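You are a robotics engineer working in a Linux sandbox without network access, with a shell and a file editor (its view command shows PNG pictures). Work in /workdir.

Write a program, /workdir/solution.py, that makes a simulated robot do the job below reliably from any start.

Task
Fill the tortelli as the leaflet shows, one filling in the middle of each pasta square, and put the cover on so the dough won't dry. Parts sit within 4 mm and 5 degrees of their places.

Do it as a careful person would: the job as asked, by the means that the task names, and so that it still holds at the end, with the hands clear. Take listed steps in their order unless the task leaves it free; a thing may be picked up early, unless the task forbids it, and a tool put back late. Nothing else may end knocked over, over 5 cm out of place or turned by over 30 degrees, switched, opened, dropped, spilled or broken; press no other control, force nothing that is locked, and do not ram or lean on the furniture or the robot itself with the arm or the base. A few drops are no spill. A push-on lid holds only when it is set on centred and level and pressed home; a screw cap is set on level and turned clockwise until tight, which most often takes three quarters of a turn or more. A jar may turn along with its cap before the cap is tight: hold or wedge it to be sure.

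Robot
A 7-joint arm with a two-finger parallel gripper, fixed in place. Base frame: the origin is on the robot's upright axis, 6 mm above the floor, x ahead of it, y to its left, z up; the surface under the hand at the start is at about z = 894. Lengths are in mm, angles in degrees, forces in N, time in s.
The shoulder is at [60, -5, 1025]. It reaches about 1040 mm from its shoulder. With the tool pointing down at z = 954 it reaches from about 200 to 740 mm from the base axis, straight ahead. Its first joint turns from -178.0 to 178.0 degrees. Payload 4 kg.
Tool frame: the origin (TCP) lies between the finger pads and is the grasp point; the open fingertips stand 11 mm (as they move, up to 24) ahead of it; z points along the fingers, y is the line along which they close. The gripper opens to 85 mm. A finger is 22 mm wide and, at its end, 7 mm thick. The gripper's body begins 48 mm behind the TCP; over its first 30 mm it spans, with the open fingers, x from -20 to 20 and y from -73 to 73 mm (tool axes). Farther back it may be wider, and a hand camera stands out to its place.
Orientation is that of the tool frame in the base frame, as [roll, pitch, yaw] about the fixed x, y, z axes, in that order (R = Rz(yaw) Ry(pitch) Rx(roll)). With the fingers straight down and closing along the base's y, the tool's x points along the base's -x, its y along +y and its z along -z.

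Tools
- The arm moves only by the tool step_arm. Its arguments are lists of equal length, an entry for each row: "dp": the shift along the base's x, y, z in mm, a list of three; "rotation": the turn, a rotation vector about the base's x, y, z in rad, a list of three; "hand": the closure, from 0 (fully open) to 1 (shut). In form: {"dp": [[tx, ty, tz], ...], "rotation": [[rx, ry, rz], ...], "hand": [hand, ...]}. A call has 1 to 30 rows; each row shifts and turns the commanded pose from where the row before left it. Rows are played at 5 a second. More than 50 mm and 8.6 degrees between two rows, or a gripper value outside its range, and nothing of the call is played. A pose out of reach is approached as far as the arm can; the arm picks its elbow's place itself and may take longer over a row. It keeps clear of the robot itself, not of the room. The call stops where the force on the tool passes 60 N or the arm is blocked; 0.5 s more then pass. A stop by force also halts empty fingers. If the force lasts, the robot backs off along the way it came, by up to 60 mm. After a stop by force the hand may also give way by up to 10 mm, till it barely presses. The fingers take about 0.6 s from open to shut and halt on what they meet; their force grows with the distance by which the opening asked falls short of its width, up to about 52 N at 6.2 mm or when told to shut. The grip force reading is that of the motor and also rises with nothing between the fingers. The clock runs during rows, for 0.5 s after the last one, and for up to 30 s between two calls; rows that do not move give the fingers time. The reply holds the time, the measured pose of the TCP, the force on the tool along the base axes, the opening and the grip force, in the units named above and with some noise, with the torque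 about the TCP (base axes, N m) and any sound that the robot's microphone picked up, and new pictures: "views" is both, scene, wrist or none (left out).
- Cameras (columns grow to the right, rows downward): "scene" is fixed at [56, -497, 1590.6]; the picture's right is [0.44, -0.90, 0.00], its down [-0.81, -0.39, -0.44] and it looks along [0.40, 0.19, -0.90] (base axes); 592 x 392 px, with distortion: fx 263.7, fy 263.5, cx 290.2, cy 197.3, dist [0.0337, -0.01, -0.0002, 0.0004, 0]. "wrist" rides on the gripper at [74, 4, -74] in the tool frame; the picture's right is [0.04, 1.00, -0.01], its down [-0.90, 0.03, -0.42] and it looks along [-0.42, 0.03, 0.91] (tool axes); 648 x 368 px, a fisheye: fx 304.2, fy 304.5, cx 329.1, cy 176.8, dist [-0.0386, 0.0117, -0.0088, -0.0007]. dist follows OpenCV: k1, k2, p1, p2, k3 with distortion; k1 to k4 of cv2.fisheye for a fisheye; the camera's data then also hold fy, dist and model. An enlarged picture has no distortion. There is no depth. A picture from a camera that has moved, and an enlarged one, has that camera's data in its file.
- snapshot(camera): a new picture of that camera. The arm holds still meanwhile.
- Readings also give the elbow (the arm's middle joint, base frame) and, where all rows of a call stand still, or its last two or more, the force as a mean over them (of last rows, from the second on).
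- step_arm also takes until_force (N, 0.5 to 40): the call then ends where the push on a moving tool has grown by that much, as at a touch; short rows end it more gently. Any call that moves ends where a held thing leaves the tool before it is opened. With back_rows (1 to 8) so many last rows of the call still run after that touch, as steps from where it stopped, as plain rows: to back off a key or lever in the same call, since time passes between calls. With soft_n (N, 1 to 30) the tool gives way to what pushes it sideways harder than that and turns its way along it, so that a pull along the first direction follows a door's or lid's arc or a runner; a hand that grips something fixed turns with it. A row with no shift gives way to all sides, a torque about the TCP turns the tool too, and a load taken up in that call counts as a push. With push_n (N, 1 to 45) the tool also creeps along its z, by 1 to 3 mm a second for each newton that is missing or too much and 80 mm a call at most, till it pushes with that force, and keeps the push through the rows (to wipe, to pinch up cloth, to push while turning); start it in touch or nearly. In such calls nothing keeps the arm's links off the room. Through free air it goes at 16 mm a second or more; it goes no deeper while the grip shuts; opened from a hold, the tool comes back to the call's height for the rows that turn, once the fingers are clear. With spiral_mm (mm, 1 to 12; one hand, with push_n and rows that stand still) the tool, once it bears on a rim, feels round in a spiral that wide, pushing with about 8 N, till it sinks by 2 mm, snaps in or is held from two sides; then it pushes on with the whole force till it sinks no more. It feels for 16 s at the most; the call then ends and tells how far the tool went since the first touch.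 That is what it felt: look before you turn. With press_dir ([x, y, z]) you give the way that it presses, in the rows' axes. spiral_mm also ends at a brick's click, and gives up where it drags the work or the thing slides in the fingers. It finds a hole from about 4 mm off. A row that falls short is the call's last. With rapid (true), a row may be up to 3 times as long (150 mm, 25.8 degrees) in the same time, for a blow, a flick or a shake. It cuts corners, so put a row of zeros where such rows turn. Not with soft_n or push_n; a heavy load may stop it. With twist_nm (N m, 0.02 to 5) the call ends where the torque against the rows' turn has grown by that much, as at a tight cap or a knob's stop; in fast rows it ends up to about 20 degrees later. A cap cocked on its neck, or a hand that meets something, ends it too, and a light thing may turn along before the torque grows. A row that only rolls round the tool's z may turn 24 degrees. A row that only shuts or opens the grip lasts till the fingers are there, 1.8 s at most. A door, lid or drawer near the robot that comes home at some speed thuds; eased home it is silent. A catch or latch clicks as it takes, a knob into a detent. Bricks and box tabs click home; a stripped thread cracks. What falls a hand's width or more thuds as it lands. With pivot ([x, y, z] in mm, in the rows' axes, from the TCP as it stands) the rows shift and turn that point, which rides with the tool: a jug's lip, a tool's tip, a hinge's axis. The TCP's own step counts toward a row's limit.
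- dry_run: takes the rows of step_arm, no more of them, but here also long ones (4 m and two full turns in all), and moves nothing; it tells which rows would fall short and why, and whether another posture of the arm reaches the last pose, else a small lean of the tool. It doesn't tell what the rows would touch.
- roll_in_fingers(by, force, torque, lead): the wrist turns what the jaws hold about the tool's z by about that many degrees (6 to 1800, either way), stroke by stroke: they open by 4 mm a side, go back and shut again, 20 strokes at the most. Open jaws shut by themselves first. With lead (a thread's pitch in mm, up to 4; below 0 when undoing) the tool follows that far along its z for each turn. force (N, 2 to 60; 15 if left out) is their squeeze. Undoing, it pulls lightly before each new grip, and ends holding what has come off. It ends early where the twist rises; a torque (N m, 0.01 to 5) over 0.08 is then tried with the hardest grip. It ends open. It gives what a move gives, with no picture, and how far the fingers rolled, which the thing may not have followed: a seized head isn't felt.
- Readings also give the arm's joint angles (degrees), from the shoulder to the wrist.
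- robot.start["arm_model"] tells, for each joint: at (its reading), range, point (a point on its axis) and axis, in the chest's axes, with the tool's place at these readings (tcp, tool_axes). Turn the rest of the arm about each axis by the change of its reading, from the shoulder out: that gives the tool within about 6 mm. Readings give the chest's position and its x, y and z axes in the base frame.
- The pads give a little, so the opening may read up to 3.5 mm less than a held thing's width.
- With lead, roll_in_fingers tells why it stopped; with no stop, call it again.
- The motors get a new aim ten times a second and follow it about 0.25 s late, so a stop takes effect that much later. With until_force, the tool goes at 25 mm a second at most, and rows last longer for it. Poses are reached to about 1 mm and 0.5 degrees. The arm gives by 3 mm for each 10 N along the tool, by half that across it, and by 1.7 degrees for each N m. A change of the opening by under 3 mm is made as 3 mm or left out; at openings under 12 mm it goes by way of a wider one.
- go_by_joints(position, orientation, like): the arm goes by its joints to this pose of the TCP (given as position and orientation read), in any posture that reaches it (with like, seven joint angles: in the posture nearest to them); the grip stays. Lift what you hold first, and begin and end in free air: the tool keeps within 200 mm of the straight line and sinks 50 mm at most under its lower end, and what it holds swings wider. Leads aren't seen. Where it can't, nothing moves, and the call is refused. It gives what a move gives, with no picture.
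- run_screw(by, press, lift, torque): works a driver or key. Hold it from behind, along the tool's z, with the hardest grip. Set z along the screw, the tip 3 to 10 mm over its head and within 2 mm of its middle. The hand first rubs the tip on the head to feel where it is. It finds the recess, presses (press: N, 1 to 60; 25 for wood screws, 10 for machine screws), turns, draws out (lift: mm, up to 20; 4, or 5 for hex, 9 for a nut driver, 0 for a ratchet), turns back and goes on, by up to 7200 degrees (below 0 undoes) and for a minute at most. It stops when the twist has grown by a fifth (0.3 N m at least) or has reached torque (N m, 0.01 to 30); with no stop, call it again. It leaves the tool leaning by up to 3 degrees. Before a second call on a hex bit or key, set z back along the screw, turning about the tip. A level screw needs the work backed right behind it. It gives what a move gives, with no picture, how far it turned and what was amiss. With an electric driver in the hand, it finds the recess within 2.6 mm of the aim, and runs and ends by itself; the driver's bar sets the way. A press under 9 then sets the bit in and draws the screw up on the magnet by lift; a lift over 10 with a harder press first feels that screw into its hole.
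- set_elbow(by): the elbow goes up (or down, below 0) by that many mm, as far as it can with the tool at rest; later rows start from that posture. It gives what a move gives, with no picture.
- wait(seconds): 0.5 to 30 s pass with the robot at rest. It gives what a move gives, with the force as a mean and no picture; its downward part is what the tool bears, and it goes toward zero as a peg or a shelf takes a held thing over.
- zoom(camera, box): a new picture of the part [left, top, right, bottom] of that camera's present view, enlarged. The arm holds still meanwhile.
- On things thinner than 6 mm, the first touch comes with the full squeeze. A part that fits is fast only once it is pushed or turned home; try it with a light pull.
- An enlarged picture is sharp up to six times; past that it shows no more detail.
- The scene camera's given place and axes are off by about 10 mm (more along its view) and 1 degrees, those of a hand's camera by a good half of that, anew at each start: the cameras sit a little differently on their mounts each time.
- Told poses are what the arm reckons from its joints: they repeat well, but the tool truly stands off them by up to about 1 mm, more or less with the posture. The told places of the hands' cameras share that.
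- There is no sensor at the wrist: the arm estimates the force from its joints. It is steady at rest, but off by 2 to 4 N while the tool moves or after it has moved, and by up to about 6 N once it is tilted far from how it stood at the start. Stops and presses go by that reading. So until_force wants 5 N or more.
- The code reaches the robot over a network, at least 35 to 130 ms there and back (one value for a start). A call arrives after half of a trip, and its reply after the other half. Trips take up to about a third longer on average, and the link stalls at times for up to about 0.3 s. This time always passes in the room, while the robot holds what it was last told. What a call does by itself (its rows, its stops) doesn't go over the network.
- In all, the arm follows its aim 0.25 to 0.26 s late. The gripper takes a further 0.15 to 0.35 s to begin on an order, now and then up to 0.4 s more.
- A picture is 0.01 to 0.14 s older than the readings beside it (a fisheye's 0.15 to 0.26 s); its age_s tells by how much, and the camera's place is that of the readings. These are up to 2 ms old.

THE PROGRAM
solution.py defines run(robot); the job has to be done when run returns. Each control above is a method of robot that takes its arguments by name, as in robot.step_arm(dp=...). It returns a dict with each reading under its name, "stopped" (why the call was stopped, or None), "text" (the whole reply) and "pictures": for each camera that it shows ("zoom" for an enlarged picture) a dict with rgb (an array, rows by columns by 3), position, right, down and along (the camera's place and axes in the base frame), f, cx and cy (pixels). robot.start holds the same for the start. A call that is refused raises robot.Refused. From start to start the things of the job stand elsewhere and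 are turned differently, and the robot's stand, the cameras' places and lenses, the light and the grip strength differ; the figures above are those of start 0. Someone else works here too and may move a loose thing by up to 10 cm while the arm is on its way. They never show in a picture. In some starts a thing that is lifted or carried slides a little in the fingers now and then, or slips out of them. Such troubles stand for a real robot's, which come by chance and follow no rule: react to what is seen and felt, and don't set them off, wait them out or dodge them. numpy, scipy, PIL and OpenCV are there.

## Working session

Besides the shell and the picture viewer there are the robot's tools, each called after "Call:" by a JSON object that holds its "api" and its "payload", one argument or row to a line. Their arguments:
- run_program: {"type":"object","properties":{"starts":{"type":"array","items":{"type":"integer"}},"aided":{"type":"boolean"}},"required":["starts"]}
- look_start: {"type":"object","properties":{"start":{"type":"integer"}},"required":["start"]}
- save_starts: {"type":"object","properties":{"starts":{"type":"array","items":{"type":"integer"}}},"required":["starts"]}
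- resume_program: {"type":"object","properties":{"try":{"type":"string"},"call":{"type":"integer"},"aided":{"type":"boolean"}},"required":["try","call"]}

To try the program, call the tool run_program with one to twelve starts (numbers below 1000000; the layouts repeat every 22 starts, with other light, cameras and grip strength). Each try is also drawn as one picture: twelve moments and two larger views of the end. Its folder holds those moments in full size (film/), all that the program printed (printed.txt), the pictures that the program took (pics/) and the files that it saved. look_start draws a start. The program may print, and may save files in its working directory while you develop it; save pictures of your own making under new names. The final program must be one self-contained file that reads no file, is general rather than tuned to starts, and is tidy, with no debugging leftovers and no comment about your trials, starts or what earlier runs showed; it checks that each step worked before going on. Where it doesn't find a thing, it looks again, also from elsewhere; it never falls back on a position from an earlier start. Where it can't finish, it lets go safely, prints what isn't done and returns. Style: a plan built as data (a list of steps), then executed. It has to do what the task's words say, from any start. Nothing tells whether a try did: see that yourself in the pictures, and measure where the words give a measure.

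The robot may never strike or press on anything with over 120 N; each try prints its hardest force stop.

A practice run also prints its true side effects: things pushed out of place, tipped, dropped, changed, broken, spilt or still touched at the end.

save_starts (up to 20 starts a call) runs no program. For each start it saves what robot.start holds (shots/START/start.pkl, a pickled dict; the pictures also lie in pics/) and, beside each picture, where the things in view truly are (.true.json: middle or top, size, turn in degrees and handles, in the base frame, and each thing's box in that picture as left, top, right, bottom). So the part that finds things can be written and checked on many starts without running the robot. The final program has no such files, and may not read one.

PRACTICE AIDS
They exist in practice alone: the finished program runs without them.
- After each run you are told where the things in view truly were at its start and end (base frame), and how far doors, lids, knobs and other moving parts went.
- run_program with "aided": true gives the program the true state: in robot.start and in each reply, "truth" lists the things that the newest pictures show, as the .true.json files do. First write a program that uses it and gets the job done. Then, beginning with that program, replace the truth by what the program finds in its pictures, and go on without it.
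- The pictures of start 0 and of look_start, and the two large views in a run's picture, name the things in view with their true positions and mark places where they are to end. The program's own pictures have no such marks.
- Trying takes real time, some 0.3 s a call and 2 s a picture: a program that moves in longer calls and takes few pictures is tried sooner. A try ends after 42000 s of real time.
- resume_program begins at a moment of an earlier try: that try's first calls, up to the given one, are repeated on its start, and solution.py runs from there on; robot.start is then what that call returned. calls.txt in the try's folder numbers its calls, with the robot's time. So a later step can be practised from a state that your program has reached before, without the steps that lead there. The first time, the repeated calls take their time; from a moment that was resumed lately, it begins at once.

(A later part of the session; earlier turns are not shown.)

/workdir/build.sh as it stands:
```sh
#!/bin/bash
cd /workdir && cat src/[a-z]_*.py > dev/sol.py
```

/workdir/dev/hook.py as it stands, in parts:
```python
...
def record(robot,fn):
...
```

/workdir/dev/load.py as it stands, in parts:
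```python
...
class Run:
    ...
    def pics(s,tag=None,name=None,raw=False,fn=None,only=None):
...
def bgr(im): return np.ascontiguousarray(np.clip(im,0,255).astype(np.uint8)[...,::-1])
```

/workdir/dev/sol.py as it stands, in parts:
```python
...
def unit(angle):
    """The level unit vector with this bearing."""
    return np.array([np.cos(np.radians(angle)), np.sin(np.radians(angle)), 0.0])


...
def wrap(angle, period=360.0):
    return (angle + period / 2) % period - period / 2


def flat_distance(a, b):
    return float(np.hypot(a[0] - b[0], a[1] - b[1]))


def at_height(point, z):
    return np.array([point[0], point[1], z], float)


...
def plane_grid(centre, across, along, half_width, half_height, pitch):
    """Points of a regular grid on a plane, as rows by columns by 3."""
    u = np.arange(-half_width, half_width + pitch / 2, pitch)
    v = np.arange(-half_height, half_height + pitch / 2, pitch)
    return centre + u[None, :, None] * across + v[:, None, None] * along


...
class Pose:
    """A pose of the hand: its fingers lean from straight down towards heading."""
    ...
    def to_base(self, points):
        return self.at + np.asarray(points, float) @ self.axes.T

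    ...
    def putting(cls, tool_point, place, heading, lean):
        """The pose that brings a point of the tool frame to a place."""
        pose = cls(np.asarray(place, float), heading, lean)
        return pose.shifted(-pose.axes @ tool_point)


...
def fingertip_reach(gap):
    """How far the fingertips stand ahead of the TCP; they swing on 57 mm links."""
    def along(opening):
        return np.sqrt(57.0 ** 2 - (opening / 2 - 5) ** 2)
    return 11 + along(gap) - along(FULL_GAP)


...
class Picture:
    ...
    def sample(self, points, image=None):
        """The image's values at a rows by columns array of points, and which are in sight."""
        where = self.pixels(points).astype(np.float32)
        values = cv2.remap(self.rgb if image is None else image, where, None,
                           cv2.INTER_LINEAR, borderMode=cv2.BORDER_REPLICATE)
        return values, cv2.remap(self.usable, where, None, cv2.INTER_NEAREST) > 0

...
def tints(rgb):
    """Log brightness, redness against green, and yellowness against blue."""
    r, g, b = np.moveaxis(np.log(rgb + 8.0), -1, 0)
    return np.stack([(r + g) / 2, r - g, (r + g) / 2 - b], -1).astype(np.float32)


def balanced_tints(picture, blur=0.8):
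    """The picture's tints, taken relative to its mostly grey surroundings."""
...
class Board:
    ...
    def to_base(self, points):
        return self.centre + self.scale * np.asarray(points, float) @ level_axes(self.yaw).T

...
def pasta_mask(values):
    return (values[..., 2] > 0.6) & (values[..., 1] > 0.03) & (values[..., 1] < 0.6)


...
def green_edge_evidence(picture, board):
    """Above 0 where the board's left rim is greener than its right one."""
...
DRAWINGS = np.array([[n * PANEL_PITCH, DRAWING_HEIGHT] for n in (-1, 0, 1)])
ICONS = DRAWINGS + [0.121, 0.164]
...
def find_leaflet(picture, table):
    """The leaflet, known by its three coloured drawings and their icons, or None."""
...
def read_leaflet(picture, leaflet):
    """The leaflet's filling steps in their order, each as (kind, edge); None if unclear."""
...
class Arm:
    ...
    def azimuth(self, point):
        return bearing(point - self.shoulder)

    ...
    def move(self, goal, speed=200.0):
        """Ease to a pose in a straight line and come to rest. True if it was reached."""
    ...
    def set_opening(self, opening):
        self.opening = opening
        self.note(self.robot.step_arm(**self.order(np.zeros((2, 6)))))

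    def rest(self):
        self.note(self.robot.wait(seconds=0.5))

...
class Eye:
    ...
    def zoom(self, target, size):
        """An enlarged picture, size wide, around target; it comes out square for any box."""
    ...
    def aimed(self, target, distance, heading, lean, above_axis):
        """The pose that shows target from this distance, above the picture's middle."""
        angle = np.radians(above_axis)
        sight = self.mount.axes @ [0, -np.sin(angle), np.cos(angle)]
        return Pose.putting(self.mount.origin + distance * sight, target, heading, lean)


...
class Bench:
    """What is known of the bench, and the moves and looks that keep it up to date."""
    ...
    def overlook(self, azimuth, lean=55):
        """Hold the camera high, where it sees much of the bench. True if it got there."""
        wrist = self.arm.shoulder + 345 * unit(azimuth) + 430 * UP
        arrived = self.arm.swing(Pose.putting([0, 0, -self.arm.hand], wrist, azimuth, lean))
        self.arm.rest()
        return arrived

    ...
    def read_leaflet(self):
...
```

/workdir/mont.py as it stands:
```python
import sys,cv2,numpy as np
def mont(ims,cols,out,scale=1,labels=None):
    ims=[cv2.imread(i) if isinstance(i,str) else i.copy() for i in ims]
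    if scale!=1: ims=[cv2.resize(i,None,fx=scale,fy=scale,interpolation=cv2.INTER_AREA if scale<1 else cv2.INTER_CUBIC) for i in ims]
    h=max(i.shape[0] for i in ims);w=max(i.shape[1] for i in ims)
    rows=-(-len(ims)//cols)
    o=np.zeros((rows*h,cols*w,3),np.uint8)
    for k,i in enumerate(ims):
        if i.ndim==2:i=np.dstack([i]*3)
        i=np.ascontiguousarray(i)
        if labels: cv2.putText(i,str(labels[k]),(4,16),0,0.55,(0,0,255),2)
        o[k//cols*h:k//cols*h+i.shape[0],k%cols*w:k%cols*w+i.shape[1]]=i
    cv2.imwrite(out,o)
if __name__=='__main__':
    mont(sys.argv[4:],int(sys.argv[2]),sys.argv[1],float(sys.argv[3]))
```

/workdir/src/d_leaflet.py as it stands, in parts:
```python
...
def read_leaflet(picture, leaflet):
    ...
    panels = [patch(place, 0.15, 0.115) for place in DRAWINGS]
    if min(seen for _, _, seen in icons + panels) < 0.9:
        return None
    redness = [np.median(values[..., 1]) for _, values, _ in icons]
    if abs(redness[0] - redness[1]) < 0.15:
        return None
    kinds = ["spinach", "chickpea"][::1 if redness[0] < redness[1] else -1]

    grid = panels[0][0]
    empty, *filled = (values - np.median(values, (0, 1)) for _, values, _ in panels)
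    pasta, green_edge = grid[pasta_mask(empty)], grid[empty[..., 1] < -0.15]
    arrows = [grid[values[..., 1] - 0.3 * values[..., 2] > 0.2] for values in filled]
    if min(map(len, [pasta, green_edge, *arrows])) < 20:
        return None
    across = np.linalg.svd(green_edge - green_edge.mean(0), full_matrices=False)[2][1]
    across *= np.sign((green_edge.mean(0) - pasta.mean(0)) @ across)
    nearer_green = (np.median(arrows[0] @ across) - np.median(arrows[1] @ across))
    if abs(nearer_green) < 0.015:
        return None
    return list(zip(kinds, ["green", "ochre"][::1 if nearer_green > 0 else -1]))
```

View /workdir/view/a.png

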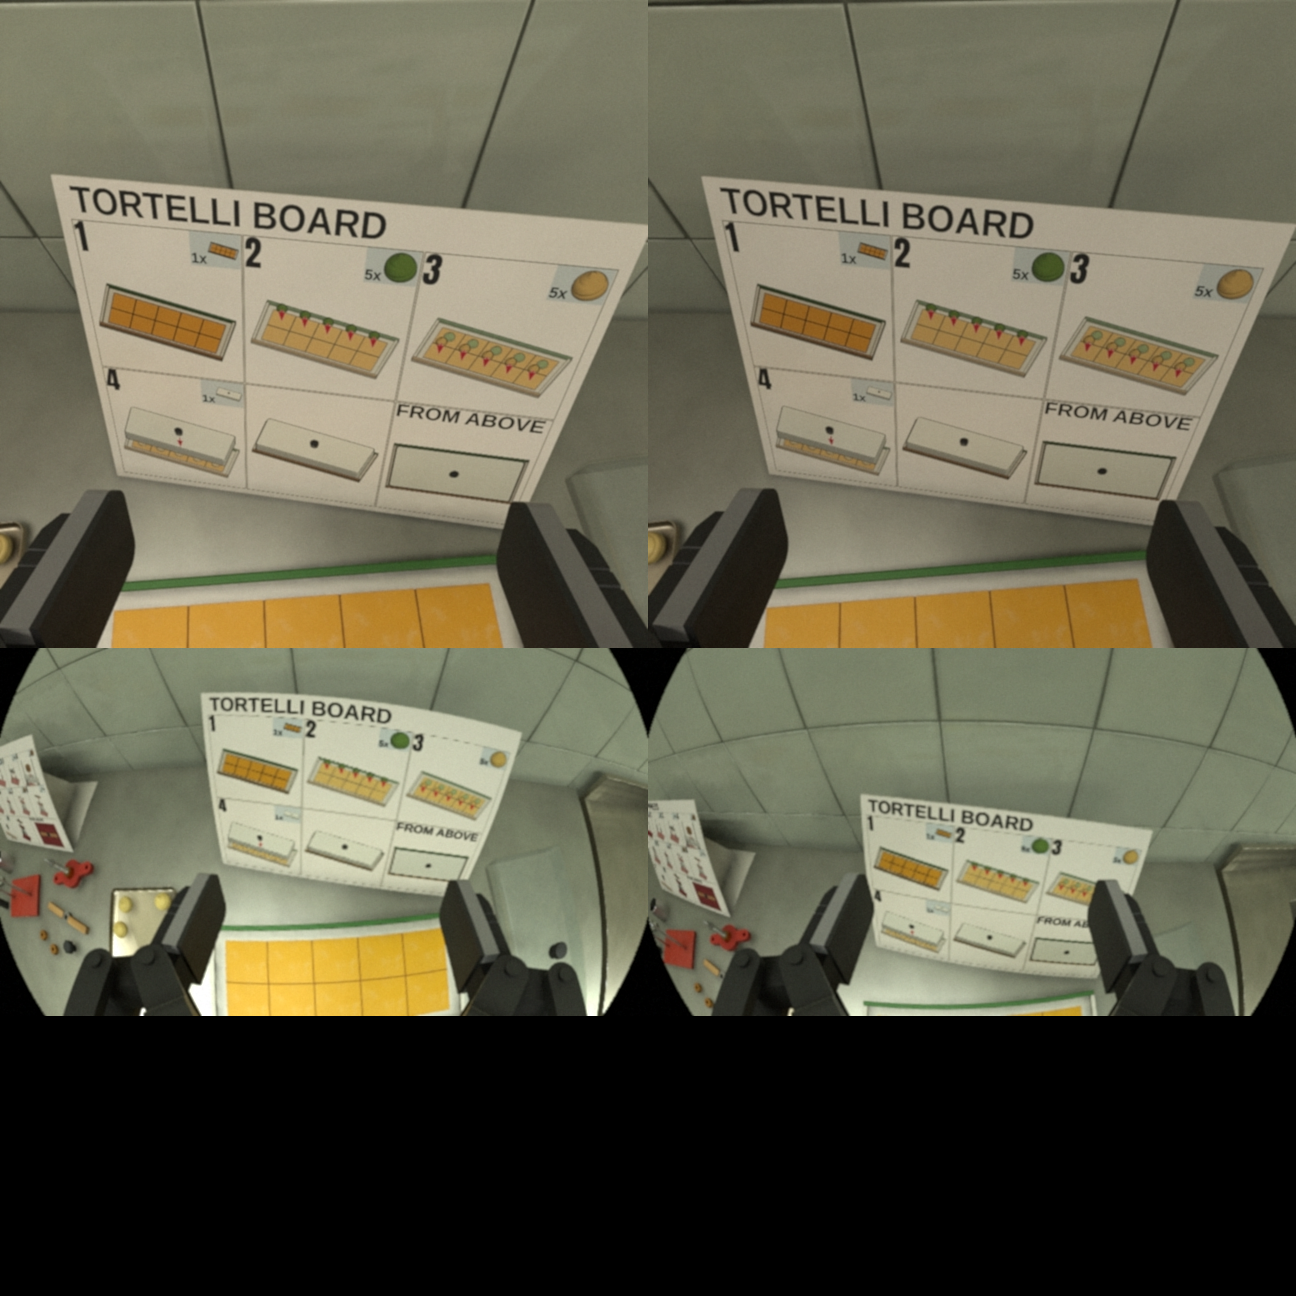

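```bash
cd /workdir && cat > dev/t_leaf.py <<'E'
from load import *
ims=[];labs=[]
for d in sorted(glob.glob('/workdir/runs/0[01][0-9]_start*')):
    if not d.split('/')[-1][:3] in('008','009','010'): continue
    try: R=Run(d)
    except Exception as e: continue
    for p in R.pics('leaf','zoom',raw=True):
        L=find_leaflet(p,894)
        if L is None: print(d,'no leaflet in zoom'); continue
        pitch=0.0015
        def patch(place, hw, hh):
            grid = plane_grid(np.zeros(3), unit(0), unit(90), hw, hh, pitch)[..., :2]
            colours, seen = p.sample(L.to_base(grid + place))
            return grid, tints(cv2.GaussianBlur(colours, (0, 0), 1)), seen.mean(),colours
        icons = [patch(place, 0.012, 0.012) for place in ICONS[1:]]
        panels = [patch(place, 0.15, 0.115) for place in DRAWINGS]
        red=[np.median(v[1][...,1]) for v in icons]
        grid=panels[0][0]
        empty,*filled=(v[1]-np.median(v[1],(0,1)) for v in panels)
        print(d[-12:],read_leaflet(p,L),np.round(red,2),pasta_mask(empty).sum(),(empty[...,1]<-0.15).sum(),np.percentile(empty[...,1],[0.1,0.5,1]).round(2),[(v[...,1]-0.3*v[...,2]>0.2).sum() for v in filled])
        ims.append(bgr(np.hstack([x[3][::-1] for x in panels])));labs.append(R.start_no)
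mont(ims,3,'/workdir/view/a.png',1,labs)
E
./build.sh; cd dev; python t_leaf.py
```

```text
/workdir/runs/008_start33 no leaflet in zoom
/008_start33 [('spinach', 'green'), ('chickpea', 'ochre')] [-0.3   0.04] 6365 28 [-0.15 -0.13 -0.11] [np.int64(181), np.int64(114)]
/009_start34 [('spinach', 'green'), ('chickpea', 'ochre')] [-0.24  0.15] 6843 594 [-0.28 -0.26 -0.23] [np.int64(328), np.int64(332)]
/009_start36 [('spinach', 'green'), ('chickpea', 'ochre')] [-0.26  0.11] 6456 521 [-0.25 -0.24 -0.21] [np.int64(365), np.int64(393)]
/010_start26 [('spinach', 'green'), ('chickpea', 'ochre')] [-0.26  0.18] 6924 721 [-0.34 -0.32 -0.29] [np.int64(421), np.int64(443)]
/010_start35 [('chickpea', 'green'), ('spinach', 'ochre')] [ 0.15 -0.29] 7043 629 [-0.29 -0.27 -0.24] [np.int64(367), np.int64(339)]
/010_start37 [('spinach', 'green'), ('chickpea', 'ochre')] [-0.2   0.19] 6521 434 [-0.23 -0.21 -0.18] [np.int64(352), np.int64(360)]
/010_start38 [('spinach', 'green'), ('chickpea', 'ochre')] [-0.29  0.16] 6761 670 [-0.31 -0.29 -0.26] [np.int64(417), np.int64(442)]
/010_start39 [('chickpea', 'green'), ('spinach', 'ochre')] [ 0.18 -0.24] 6876 554 [-0.27 -0.25 -0.22] [np.int64(310), np.int64(278)]
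/010_start40 [('chickpea', 'green'), ('spinach', 'ochre')] [ 0.16 -0.32] 7154 582 [-0.29 -0.26 -0.23] [np.int64(322), np.int64(307)]
/010_start41 [('chickpea', 'green'), ('spinach', 'ochre')] [ 0.26 -0.22] 7301 680 [-0.33 -0.3  -0.27] [np.int64(391), np.int64(364)]
/010_start42 [('chickpea', 'green'), ('spinach', 'ochre')] [ 0.16 -0.31] 7185 709 [-0.34 -0.32 -0.29] [np.int64(379), np.int64(353)]
/010_start43 [('spinach', 'green'), ('chickpea', 'ochre')] [-0.24  0.21] 6716 397 [-0.22 -0.19 -0.17] [np.int64(308), np.int64(272)]
/010_start44 None [-0.18  0.22] 6285 0 [-0.13 -0.12 -0.1 ] [np.int64(354), np.int64(383)]
/010_start44 None [-0.19  0.22] 6297 0 [-0.12 -0.11 -0.1 ] [np.int64(353), np.int64(382)]
/010_start46 [('chickpea', 'green'), ('spinach', 'ochre')] [ 0.13 -0.3 ] 6960 602 [-0.29 -0.27 -0.24] [np.int64(331), np.int64(290)]
/010_start51 [('spinach', 'green'), ('chickpea', 'ochre')] [-0.17  0.2 ] 6365 183 [-0.17 -0.15 -0.13] [np.int64(295), np.int64(287)]
```

View /workdir/view/a.png

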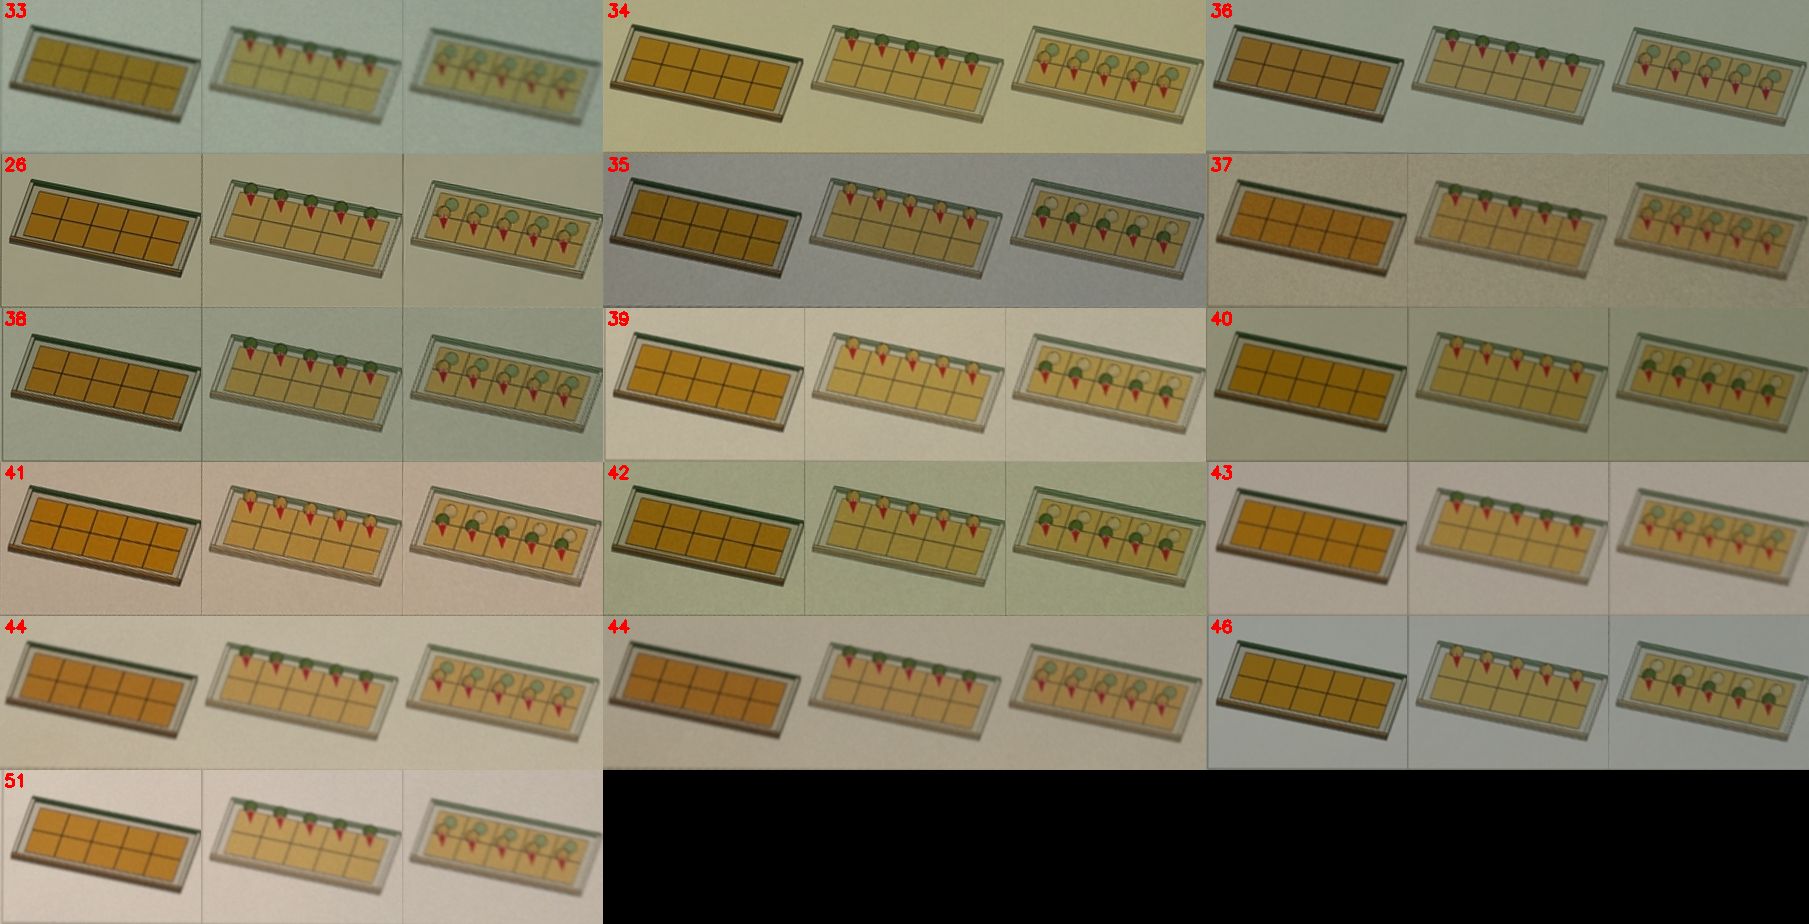

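```bash
cd /workdir && python - <<'E'
import re
p='src/d_leaflet.py'; s=open(p).read()
old=s[s.index("    grid = panels[0][0]\n"):s.index("    if min(map(len, [pasta")]
new='''    def strongest(tint):
        return grid[tint > max(0.05, 0.55 * np.percentile(tint, 99.8))]

    grid = panels[0][0]
    empty, *filled = (values - np.median(values, (0, 1)) for _, values, _ in panels)
    pasta, green_edge = grid[pasta_mask(empty)], strongest(-empty[..., 1])
    arrows = [strongest(values[..., 1] - 0.3 * values[..., 2]) for values in filled]
'''
s=s.replace(old,new); open(p,'w').write(s)
E
./build.sh; cd dev; python t_leaf.py | cut -c1-70; cat > t_cal.py <<'E'
from load import *
RUNS=sorted(glob.glob('/workdir/runs/010_start*')+glob.glob('/workdir/runs/009_start3?')+['/workdir/runs/008_start33'])
RUNS=[r for r in RUNS if not r.endswith('44')]
if __name__=='__main__':
  for d in RUNS:
    R=Run(d); b=R.board
    T=[t for t in R.start['truth'] if 'board' in t['name']][0]
    ev=[round(green_edge_evidence(p,b),2) for p in R.pics('cal')]
    print(R.start_no,(b.centre[:2]-T['centre'][:2]).round(1),'table err',round(b.table-T['foot_top_z'][0],1),'yaw',round(wrap(b.yaw-T['turn_deg'] if 'turn_deg' in T else 0),1),'scale',round(b.scale*390/T['size'][0],3),ev)
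  print(T); print([t for t in R.start['truth'] if 'spinach' in t['name']][0]);print([t for t in R.start['truth'] if 'cover' in t['name']]); print([t['name'] for t in R.start['truth']])
E
python t_cal.py
```

```text
/workdir/runs/008_start33 no leaflet in zoom
/008_start33 [('spinach', 'green'), ('chickpea', 'ochre')] [-0.3   0.0
/009_start34 [('spinach', 'green'), ('chickpea', 'ochre')] [-0.24  0.1
/009_start36 [('spinach', 'green'), ('chickpea', 'ochre')] [-0.26  0.1
/010_start26 [('spinach', 'green'), ('chickpea', 'ochre')] [-0.26  0.1
/010_start35 [('chickpea', 'green'), ('spinach', 'ochre')] [ 0.15 -0.2
/010_start37 [('spinach', 'green'), ('chickpea', 'ochre')] [-0.2   0.1
/010_start38 [('spinach', 'green'), ('chickpea', 'ochre')] [-0.29  0.1
/010_start39 [('chickpea', 'green'), ('spinach', 'ochre')] [ 0.18 -0.2
/010_start40 [('chickpea', 'green'), ('spinach', 'ochre')] [ 0.16 -0.3
/010_start41 [('chickpea', 'green'), ('spinach', 'ochre')] [ 0.26 -0.2
/010_start42 [('chickpea', 'green'), ('spinach', 'ochre')] [ 0.16 -0.3
/010_start43 [('spinach', 'green'), ('chickpea', 'ochre')] [-0.24  0.2
/010_start44 [('spinach', 'green'), ('chickpea', 'ochre')] [-0.18  0.2
/010_start44 [('spinach', 'green'), ('chickpea', 'ochre')] [-0.19  0.2
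/010_start46 [('chickpea', 'green'), ('spinach', 'ochre')] [ 0.13 -0.3
/010_start51 [('spinach', 'green'), ('chickpea', 'ochre')] [-0.17  0.2
33 [-0.4  1.4] table err 1.2 yaw 0.0 scale 0.994 [0.59, 0.61, 0.64, 0.6, 0.64, 0.61]
34 [-0.3  1. ] table err -0.2 yaw 0.0 scale 1.004 [0.74, 0.71, 0.79, 0.8, 0.79, 0.76]
36 [-0.3  0.5] table err -0.4 yaw 0.0 scale 1.003 [0.57, 0.68, 0.59, 0.63, 0.63, 0.62]
26 [0.4 0.2] table err -0.5 yaw 0.0 scale 1.011 [0.7, 0.75, 0.73, 0.76, 0.71, 0.74]
35 [ 0.4 -0. ] table err 0.1 yaw 0.0 scale 1.005 [0.65, 0.76, 0.73, 0.67, 0.72, 0.68]
37 [0.1 0. ] table err -0.8 yaw 0.0 scale 1.009 [0.66, 0.64, 0.69, 0.72, 0.69, 0.68]
38 [ 0.6 -0.2] table err -0.4 yaw 0.0 scale 1.014 [0.71, 0.68, 0.75, 0.76, 0.75, 0.72]
39 [-0.2 -0.5] table err 0.1 yaw 0.0 scale 0.998 [0.65, 0.66, 0.69, 0.6, 0.63, 0.61]
40 [-0.1 -0.7] table err 0.1 yaw 0.0 scale 1.007 [0.77, 0.71, 0.82, 0.79, 0.79, 0.76]
41 [ 0.1 -0.6] table err 0.6 yaw 0.0 scale 1.003 [0.59, 0.59, 0.61, 0.56, 0.57, 0.61]
42 [-0.1  0.6] table err -0.3 yaw 0.0 scale 0.999 [0.57, 0.63, 0.65, 0.66, 0.65, 0.62]
43 [-0.5 -1. ] table err -0.4 yaw 0.0 scale 1.007 [0.7, 0.71, 0.71, 0.74, 0.71, 0.71]
46 [ 0.6 -0.5] table err -1.0 yaw 0.0 scale 1.001 [0.66, 0.68, 0.69, 0.73, 0.69, 0.68]
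51 [-0.1 -0.7] table err -1.6 yaw 0.0 scale 1.003 [0.6, 0.67, 0.68, 0.68, 0.71, 0.65]
{'name': 'lined tortelli board', 'centre': [475.0, -385.0, 904.0], 'size': [390.0, 182.0, 15.0], 'yaw': 152.0, 'tilt': 0, 'foot_top_z': [897.0, 911.0]}
{'name': 'frozen spinach filling', 'centre': [570.0, -69.0, 912.0], 'size': [31.0, 31.0, 23.0], 'yaw': -123.0, 'tilt': 0, 'foot_top_z': [900.0, 924.0]}
[{'name': 'clear pasta cover', 'centre': [719.0, -753.0, 931.0], 'size': [370.0, 163.0, 68.0], 'yaw': -7.0, 'tilt': 0, 'foot_top_z': [897.0, 965.0]}]
['lined tortelli board', 'frozen chickpea filling', 'frozen chickpea filling', 'frozen chickpea filling', 'frozen chickpea filling', 'frozen chickpea filling', 'frozen spinach filling', 'frozen spinach filling', 'frozen spinach filling', 'frozen spinach filling', 'frozen spinach filling', 'clear pasta cover', 'black top knob', 'thumb nut', 'thumb nut', 'wooden cross handle']
```

```bash
cd /workdir/dev && cat > t_tray.py <<'E'
from t_cal import *
A=[];B=[];L=[]
for d in RUNS:
    R=Run(d)
    ps=R.pics('tray','snapshot')
    if ps: A.append(bgr(ps[0].rgb)[:,70:-70]); L.append(R.start_no)
mont(A,4,'/workdir/view/a.png',1,L)
E
python t_tray.py
```

```text
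(no output)
```

View /workdir/view/a.png

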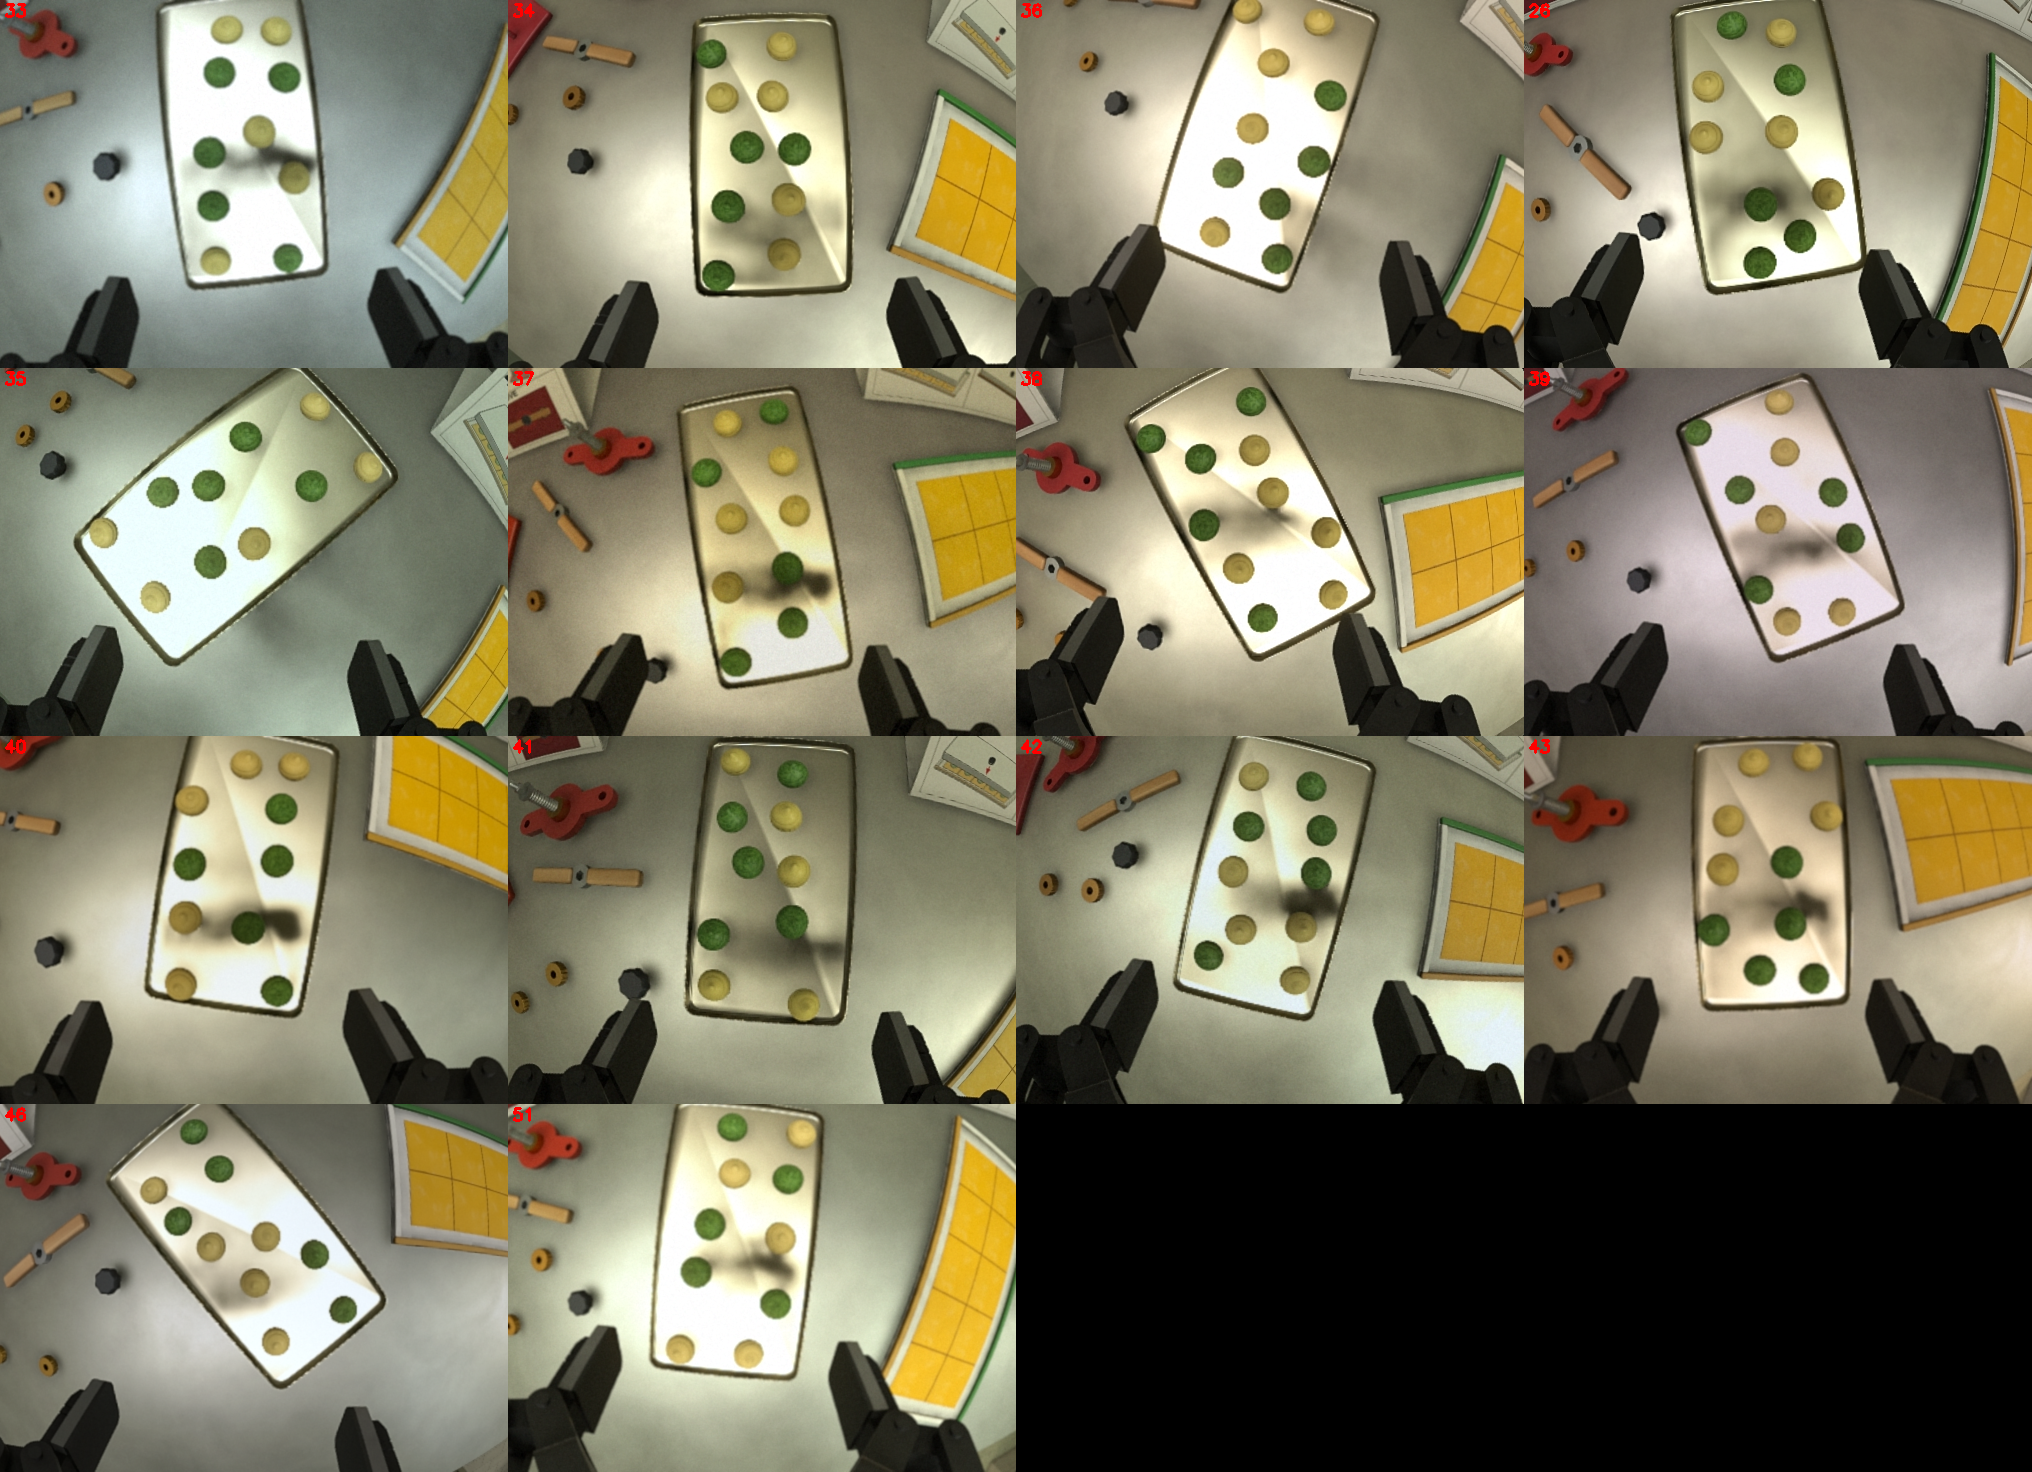

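```bash
cd /workdir/dev && cat > t_tray.py <<'E'
from t_cal import *
A=[];B=[];L=[]
for d in RUNS:
    R=Run(d)
    p=R.pics('tray','snapshot')[0]
    F=[t for t in p.truth if 'frozen' in t['name']]
    c=at_height(np.mean([t['centre'] for t in F],0),R.board.table+10)
    g=plane_grid(c,unit(p.pose.heading-90),unit(p.pose.heading+180),140,180,1.0)
    v,seen=p.sample(g,balanced_tints(p))
    A.append(np.clip(v[...,2]*200+60,0,255).astype(np.uint8)*seen); L.append(R.start_no)
    out=[]
    for k in('chick','spin'):
        pts=np.array([[at_height(t['centre'],c[2])+6*unit(a) for a in range(0,360,45)] for t in F if k in t['name']])
        val,s=p.sample(pts,balanced_tints(p)); m=np.median(val,1)
        out.append(f"{k} red {m[:,1].min():.2f}..{m[:,1].max():.2f} yel {m[:,2].min():.2f}..{m[:,2].max():.2f}")
    val,s=p.sample(R.board.to_base(plane_grid(np.zeros(3),unit(0),unit(90),160,60,5)),balanced_tints(p))
    print(R.start_no,*out,'pasta',np.median(val[s],0).round(2))
    for q in R.pics('near'): B.append(bgr(q.rgb)[:,160:-160])
mont(A,7,'/workdir/view/a.png',1,L)
mont(B[:18],6,'/workdir/view/b.png',1)
E
python t_tray.py
```

```text
33 chick red 0.08..0.09 yel 0.48..0.52 spin red -0.30..-0.25 yel 0.39..0.45 pasta [0.19 0.22 1.04]
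34 chick red 0.06..0.08 yel 0.49..0.54 spin red -0.38..-0.35 yel 0.42..0.52 pasta [0.26 0.24 1.77]
36 chick red 0.10..0.10 yel 0.49..0.52 spin red -0.29..-0.17 yel 0.36..0.48 pasta [0.23 0.22 1.34]
26 chick red 0.06..0.08 yel 0.49..0.55 spin red -0.37..-0.32 yel 0.39..0.57 pasta [0.16 0.23 1.31]
35 chick red 0.11..0.11 yel 0.39..0.46 spin red -0.28..-0.17 yel 0.39..0.48 pasta [0.32 0.26 1.58]
37 chick red 0.07..0.09 yel 0.59..0.66 spin red -0.38..-0.29 yel 0.52..0.64 pasta [0.14 0.17 1.74]
38 chick red 0.08..0.10 yel 0.47..0.51 spin red -0.34..-0.26 yel 0.36..0.47 pasta [0.26 0.22 1.14]
39 chick red 0.10..0.10 yel 0.48..0.51 spin red -0.31..-0.23 yel 0.46..0.52 pasta [0.21 0.22 1.13]
40 chick red 0.13..0.14 yel 0.55..0.61 spin red -0.34..-0.26 yel 0.61..0.67 pasta [0.16 0.25 2.44]
41 chick red 0.06..0.08 yel 0.52..0.55 spin red -0.35..-0.33 yel 0.35..0.44 pasta [0.25 0.15 0.74]
42 chick red 0.07..0.09 yel 0.39..0.43 spin red -0.29..-0.26 yel 0.34..0.41 pasta [0.06 0.24 0.97]
43 chick red 0.09..0.10 yel 0.53..0.57 spin red -0.35..-0.30 yel 0.48..0.52 pasta [0.12 0.23 1.33]
46 chick red 0.11..0.12 yel 0.47..0.50 spin red -0.29..-0.20 yel 0.38..0.49 pasta [0.09 0.25 1.27]
51 chick red 0.14..0.14 yel 0.44..0.49 spin red -0.27..-0.18 yel 0.47..0.53 pasta [0.23 0.25 1.38]
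```

View /workdir/view/a.png

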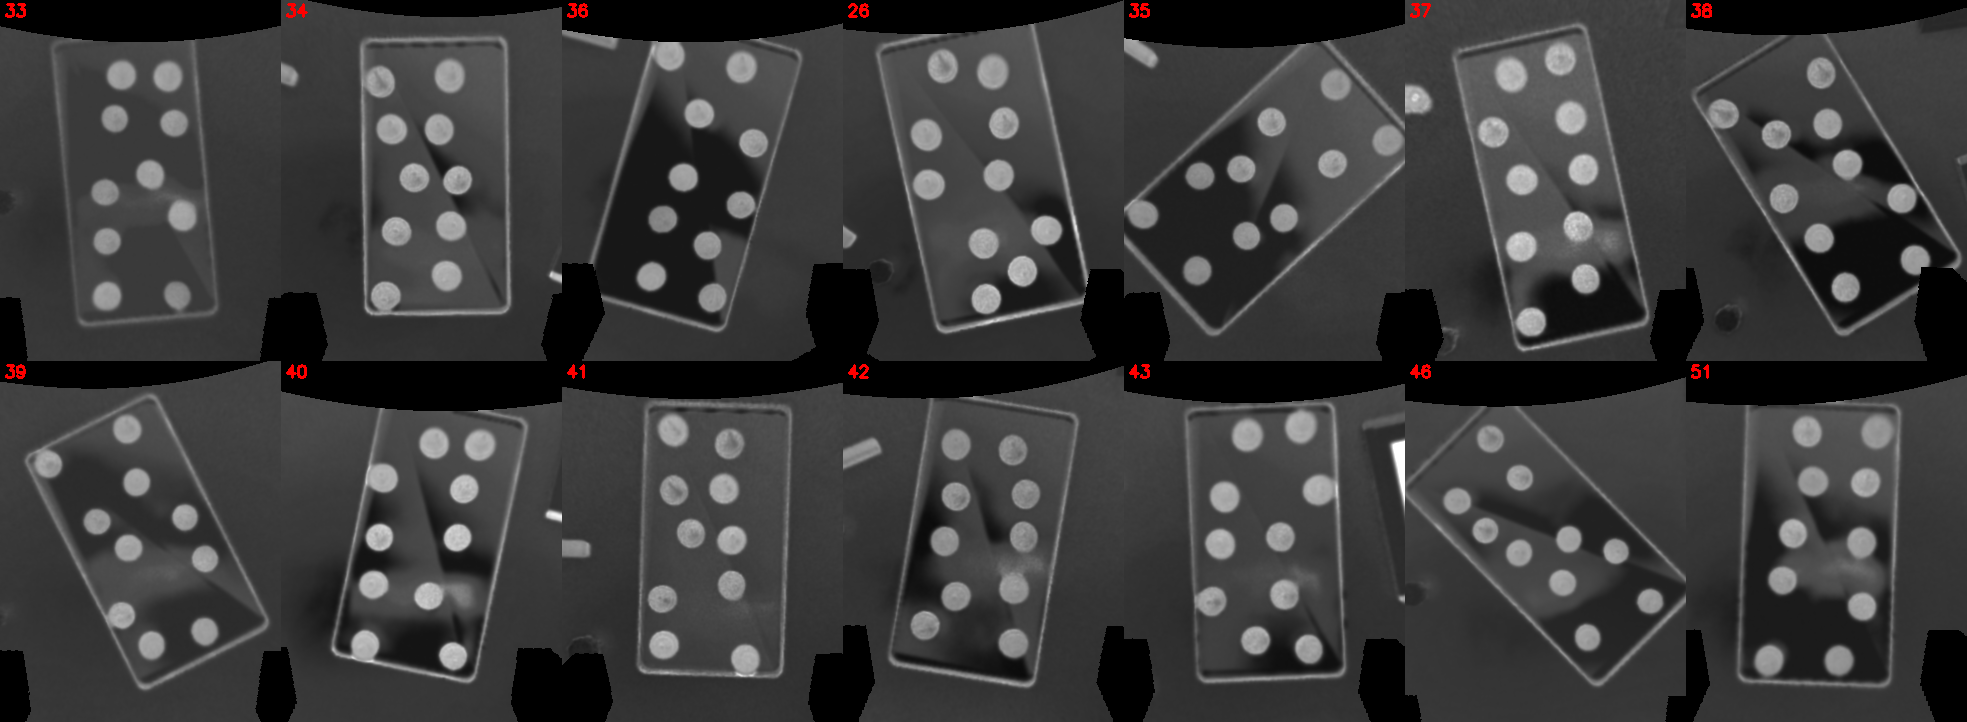

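View /workdir/view/b.png

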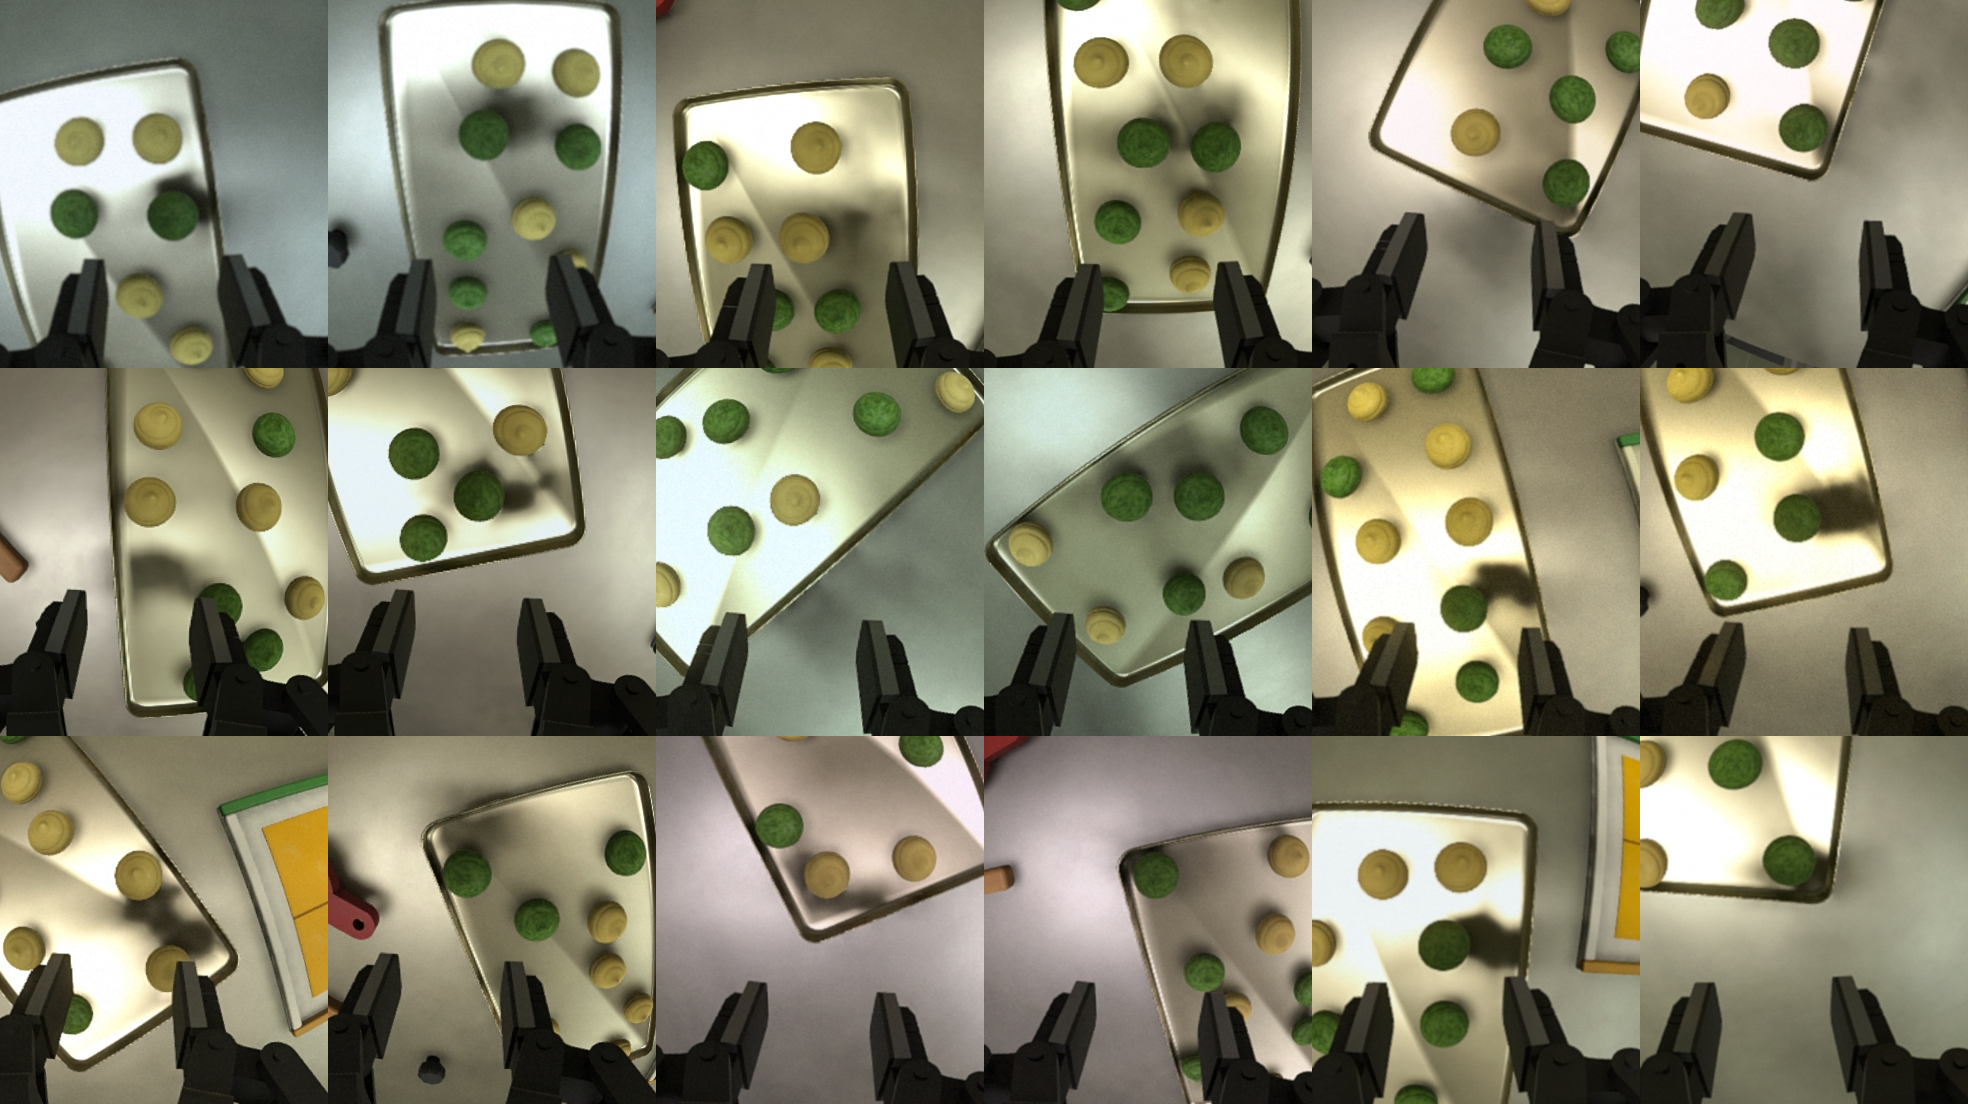

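```bash
cd /workdir && cat > solution.py <<'E'
import sys; sys.path.insert(0,'/workdir/dev')
from sol import *
import hook,json
def run(robot): hook.record(robot,go)
def go(robot):
    b=Bench(robot); arm=b.arm
    F=[t for t in robot.start['truth'] if 'frozen' in t['name']]
    C=np.array([t['centre'] for t in F]); m=C.mean(0)
    f=min(F,key=lambda t:flat_distance(t['centre'],m)); print(f)
    c=np.array(f['centre']); floor=f['foot_top_z'][0]
    b.overlook(arm.azimuth(c),30)
    others=[x for x in C if flat_distance(x,c)>1]
    h=max(np.arange(-60,61,10)+arm.azimuth(c),key=lambda h:min(flat_distance(c+s*26*unit(h+90),o) for o in others for s in(1,-1)))
    def now():
        T=robot.snapshot(camera='wrist')['truth']
        return min([t for t in T if 'frozen' in t['name']],key=lambda t:flat_distance(t['centre'],c))
    arm.set_opening(42)
    arm.move(Pose(at_height(c,floor+80),h,0))
    for tip in (2,6,8,10,12,14,17):
        z=floor+tip+fingertip_reach(29)
        arm.move(Pose(at_height(c,z),h,0),60); arm.move(Pose(at_height(c,z),h,0),60)
        arm.set_opening(f['size'][0]-4 if tip<11 else f['size'][0]-8); g=arm.gap; F0=arm.force; z0=arm.pose.at[2]-z
        arm.move(Pose(at_height(c,z+12),h,0),60); arm.rest(); t=now()
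        print('TIP',tip,round(z0,1),'gap',g,arm.gap,robot.calls[-2]['reply']['grip_force'],F0,t['centre'],t['tilt'])
        arm.move(Pose(at_height(c,z+1),h,0),30)
        arm.set_opening(42); arm.move(Pose(at_height(c,floor+60),h,0)); c=np.array(now()['centre'])
    for lean,drop in((0,45),(25,45),(50,60)):
        arm.move(Pose(at_height(c,floor+60),h,0))
        z=floor+3+fingertip_reach(29)
        arm.move(Pose(at_height(c,z),h,0),60); arm.set_opening(f['size'][0]-4)
        arm.move(Pose(at_height(c,z+60),h,0))
        B=np.array(robot.start['truth'][0]['centre'])
        arm.move(Pose.putting([0,0,26],at_height(B,floor+3+drop),arm.azimuth(B),lean))
        if lean==0: robot.zoom(camera='wrist',box=[260,230,400,360])
        arm.set_opening(42); arm.rest(); arm.rest()
        h=arm.azimuth(B);arm.move(Pose(at_height(B,floor+140),h,0)); c=B; t=now(); print('DROP',lean,B,t); c=np.array(t['centre']); floor=t['foot_top_z'][0]
    arm.set_opening(85)
    arm.move(b.eye.aimed(c,230,h,75,0)); robot.tag='side'; b.eye.zoom(c,70)
E
```

```text
(no output)
```

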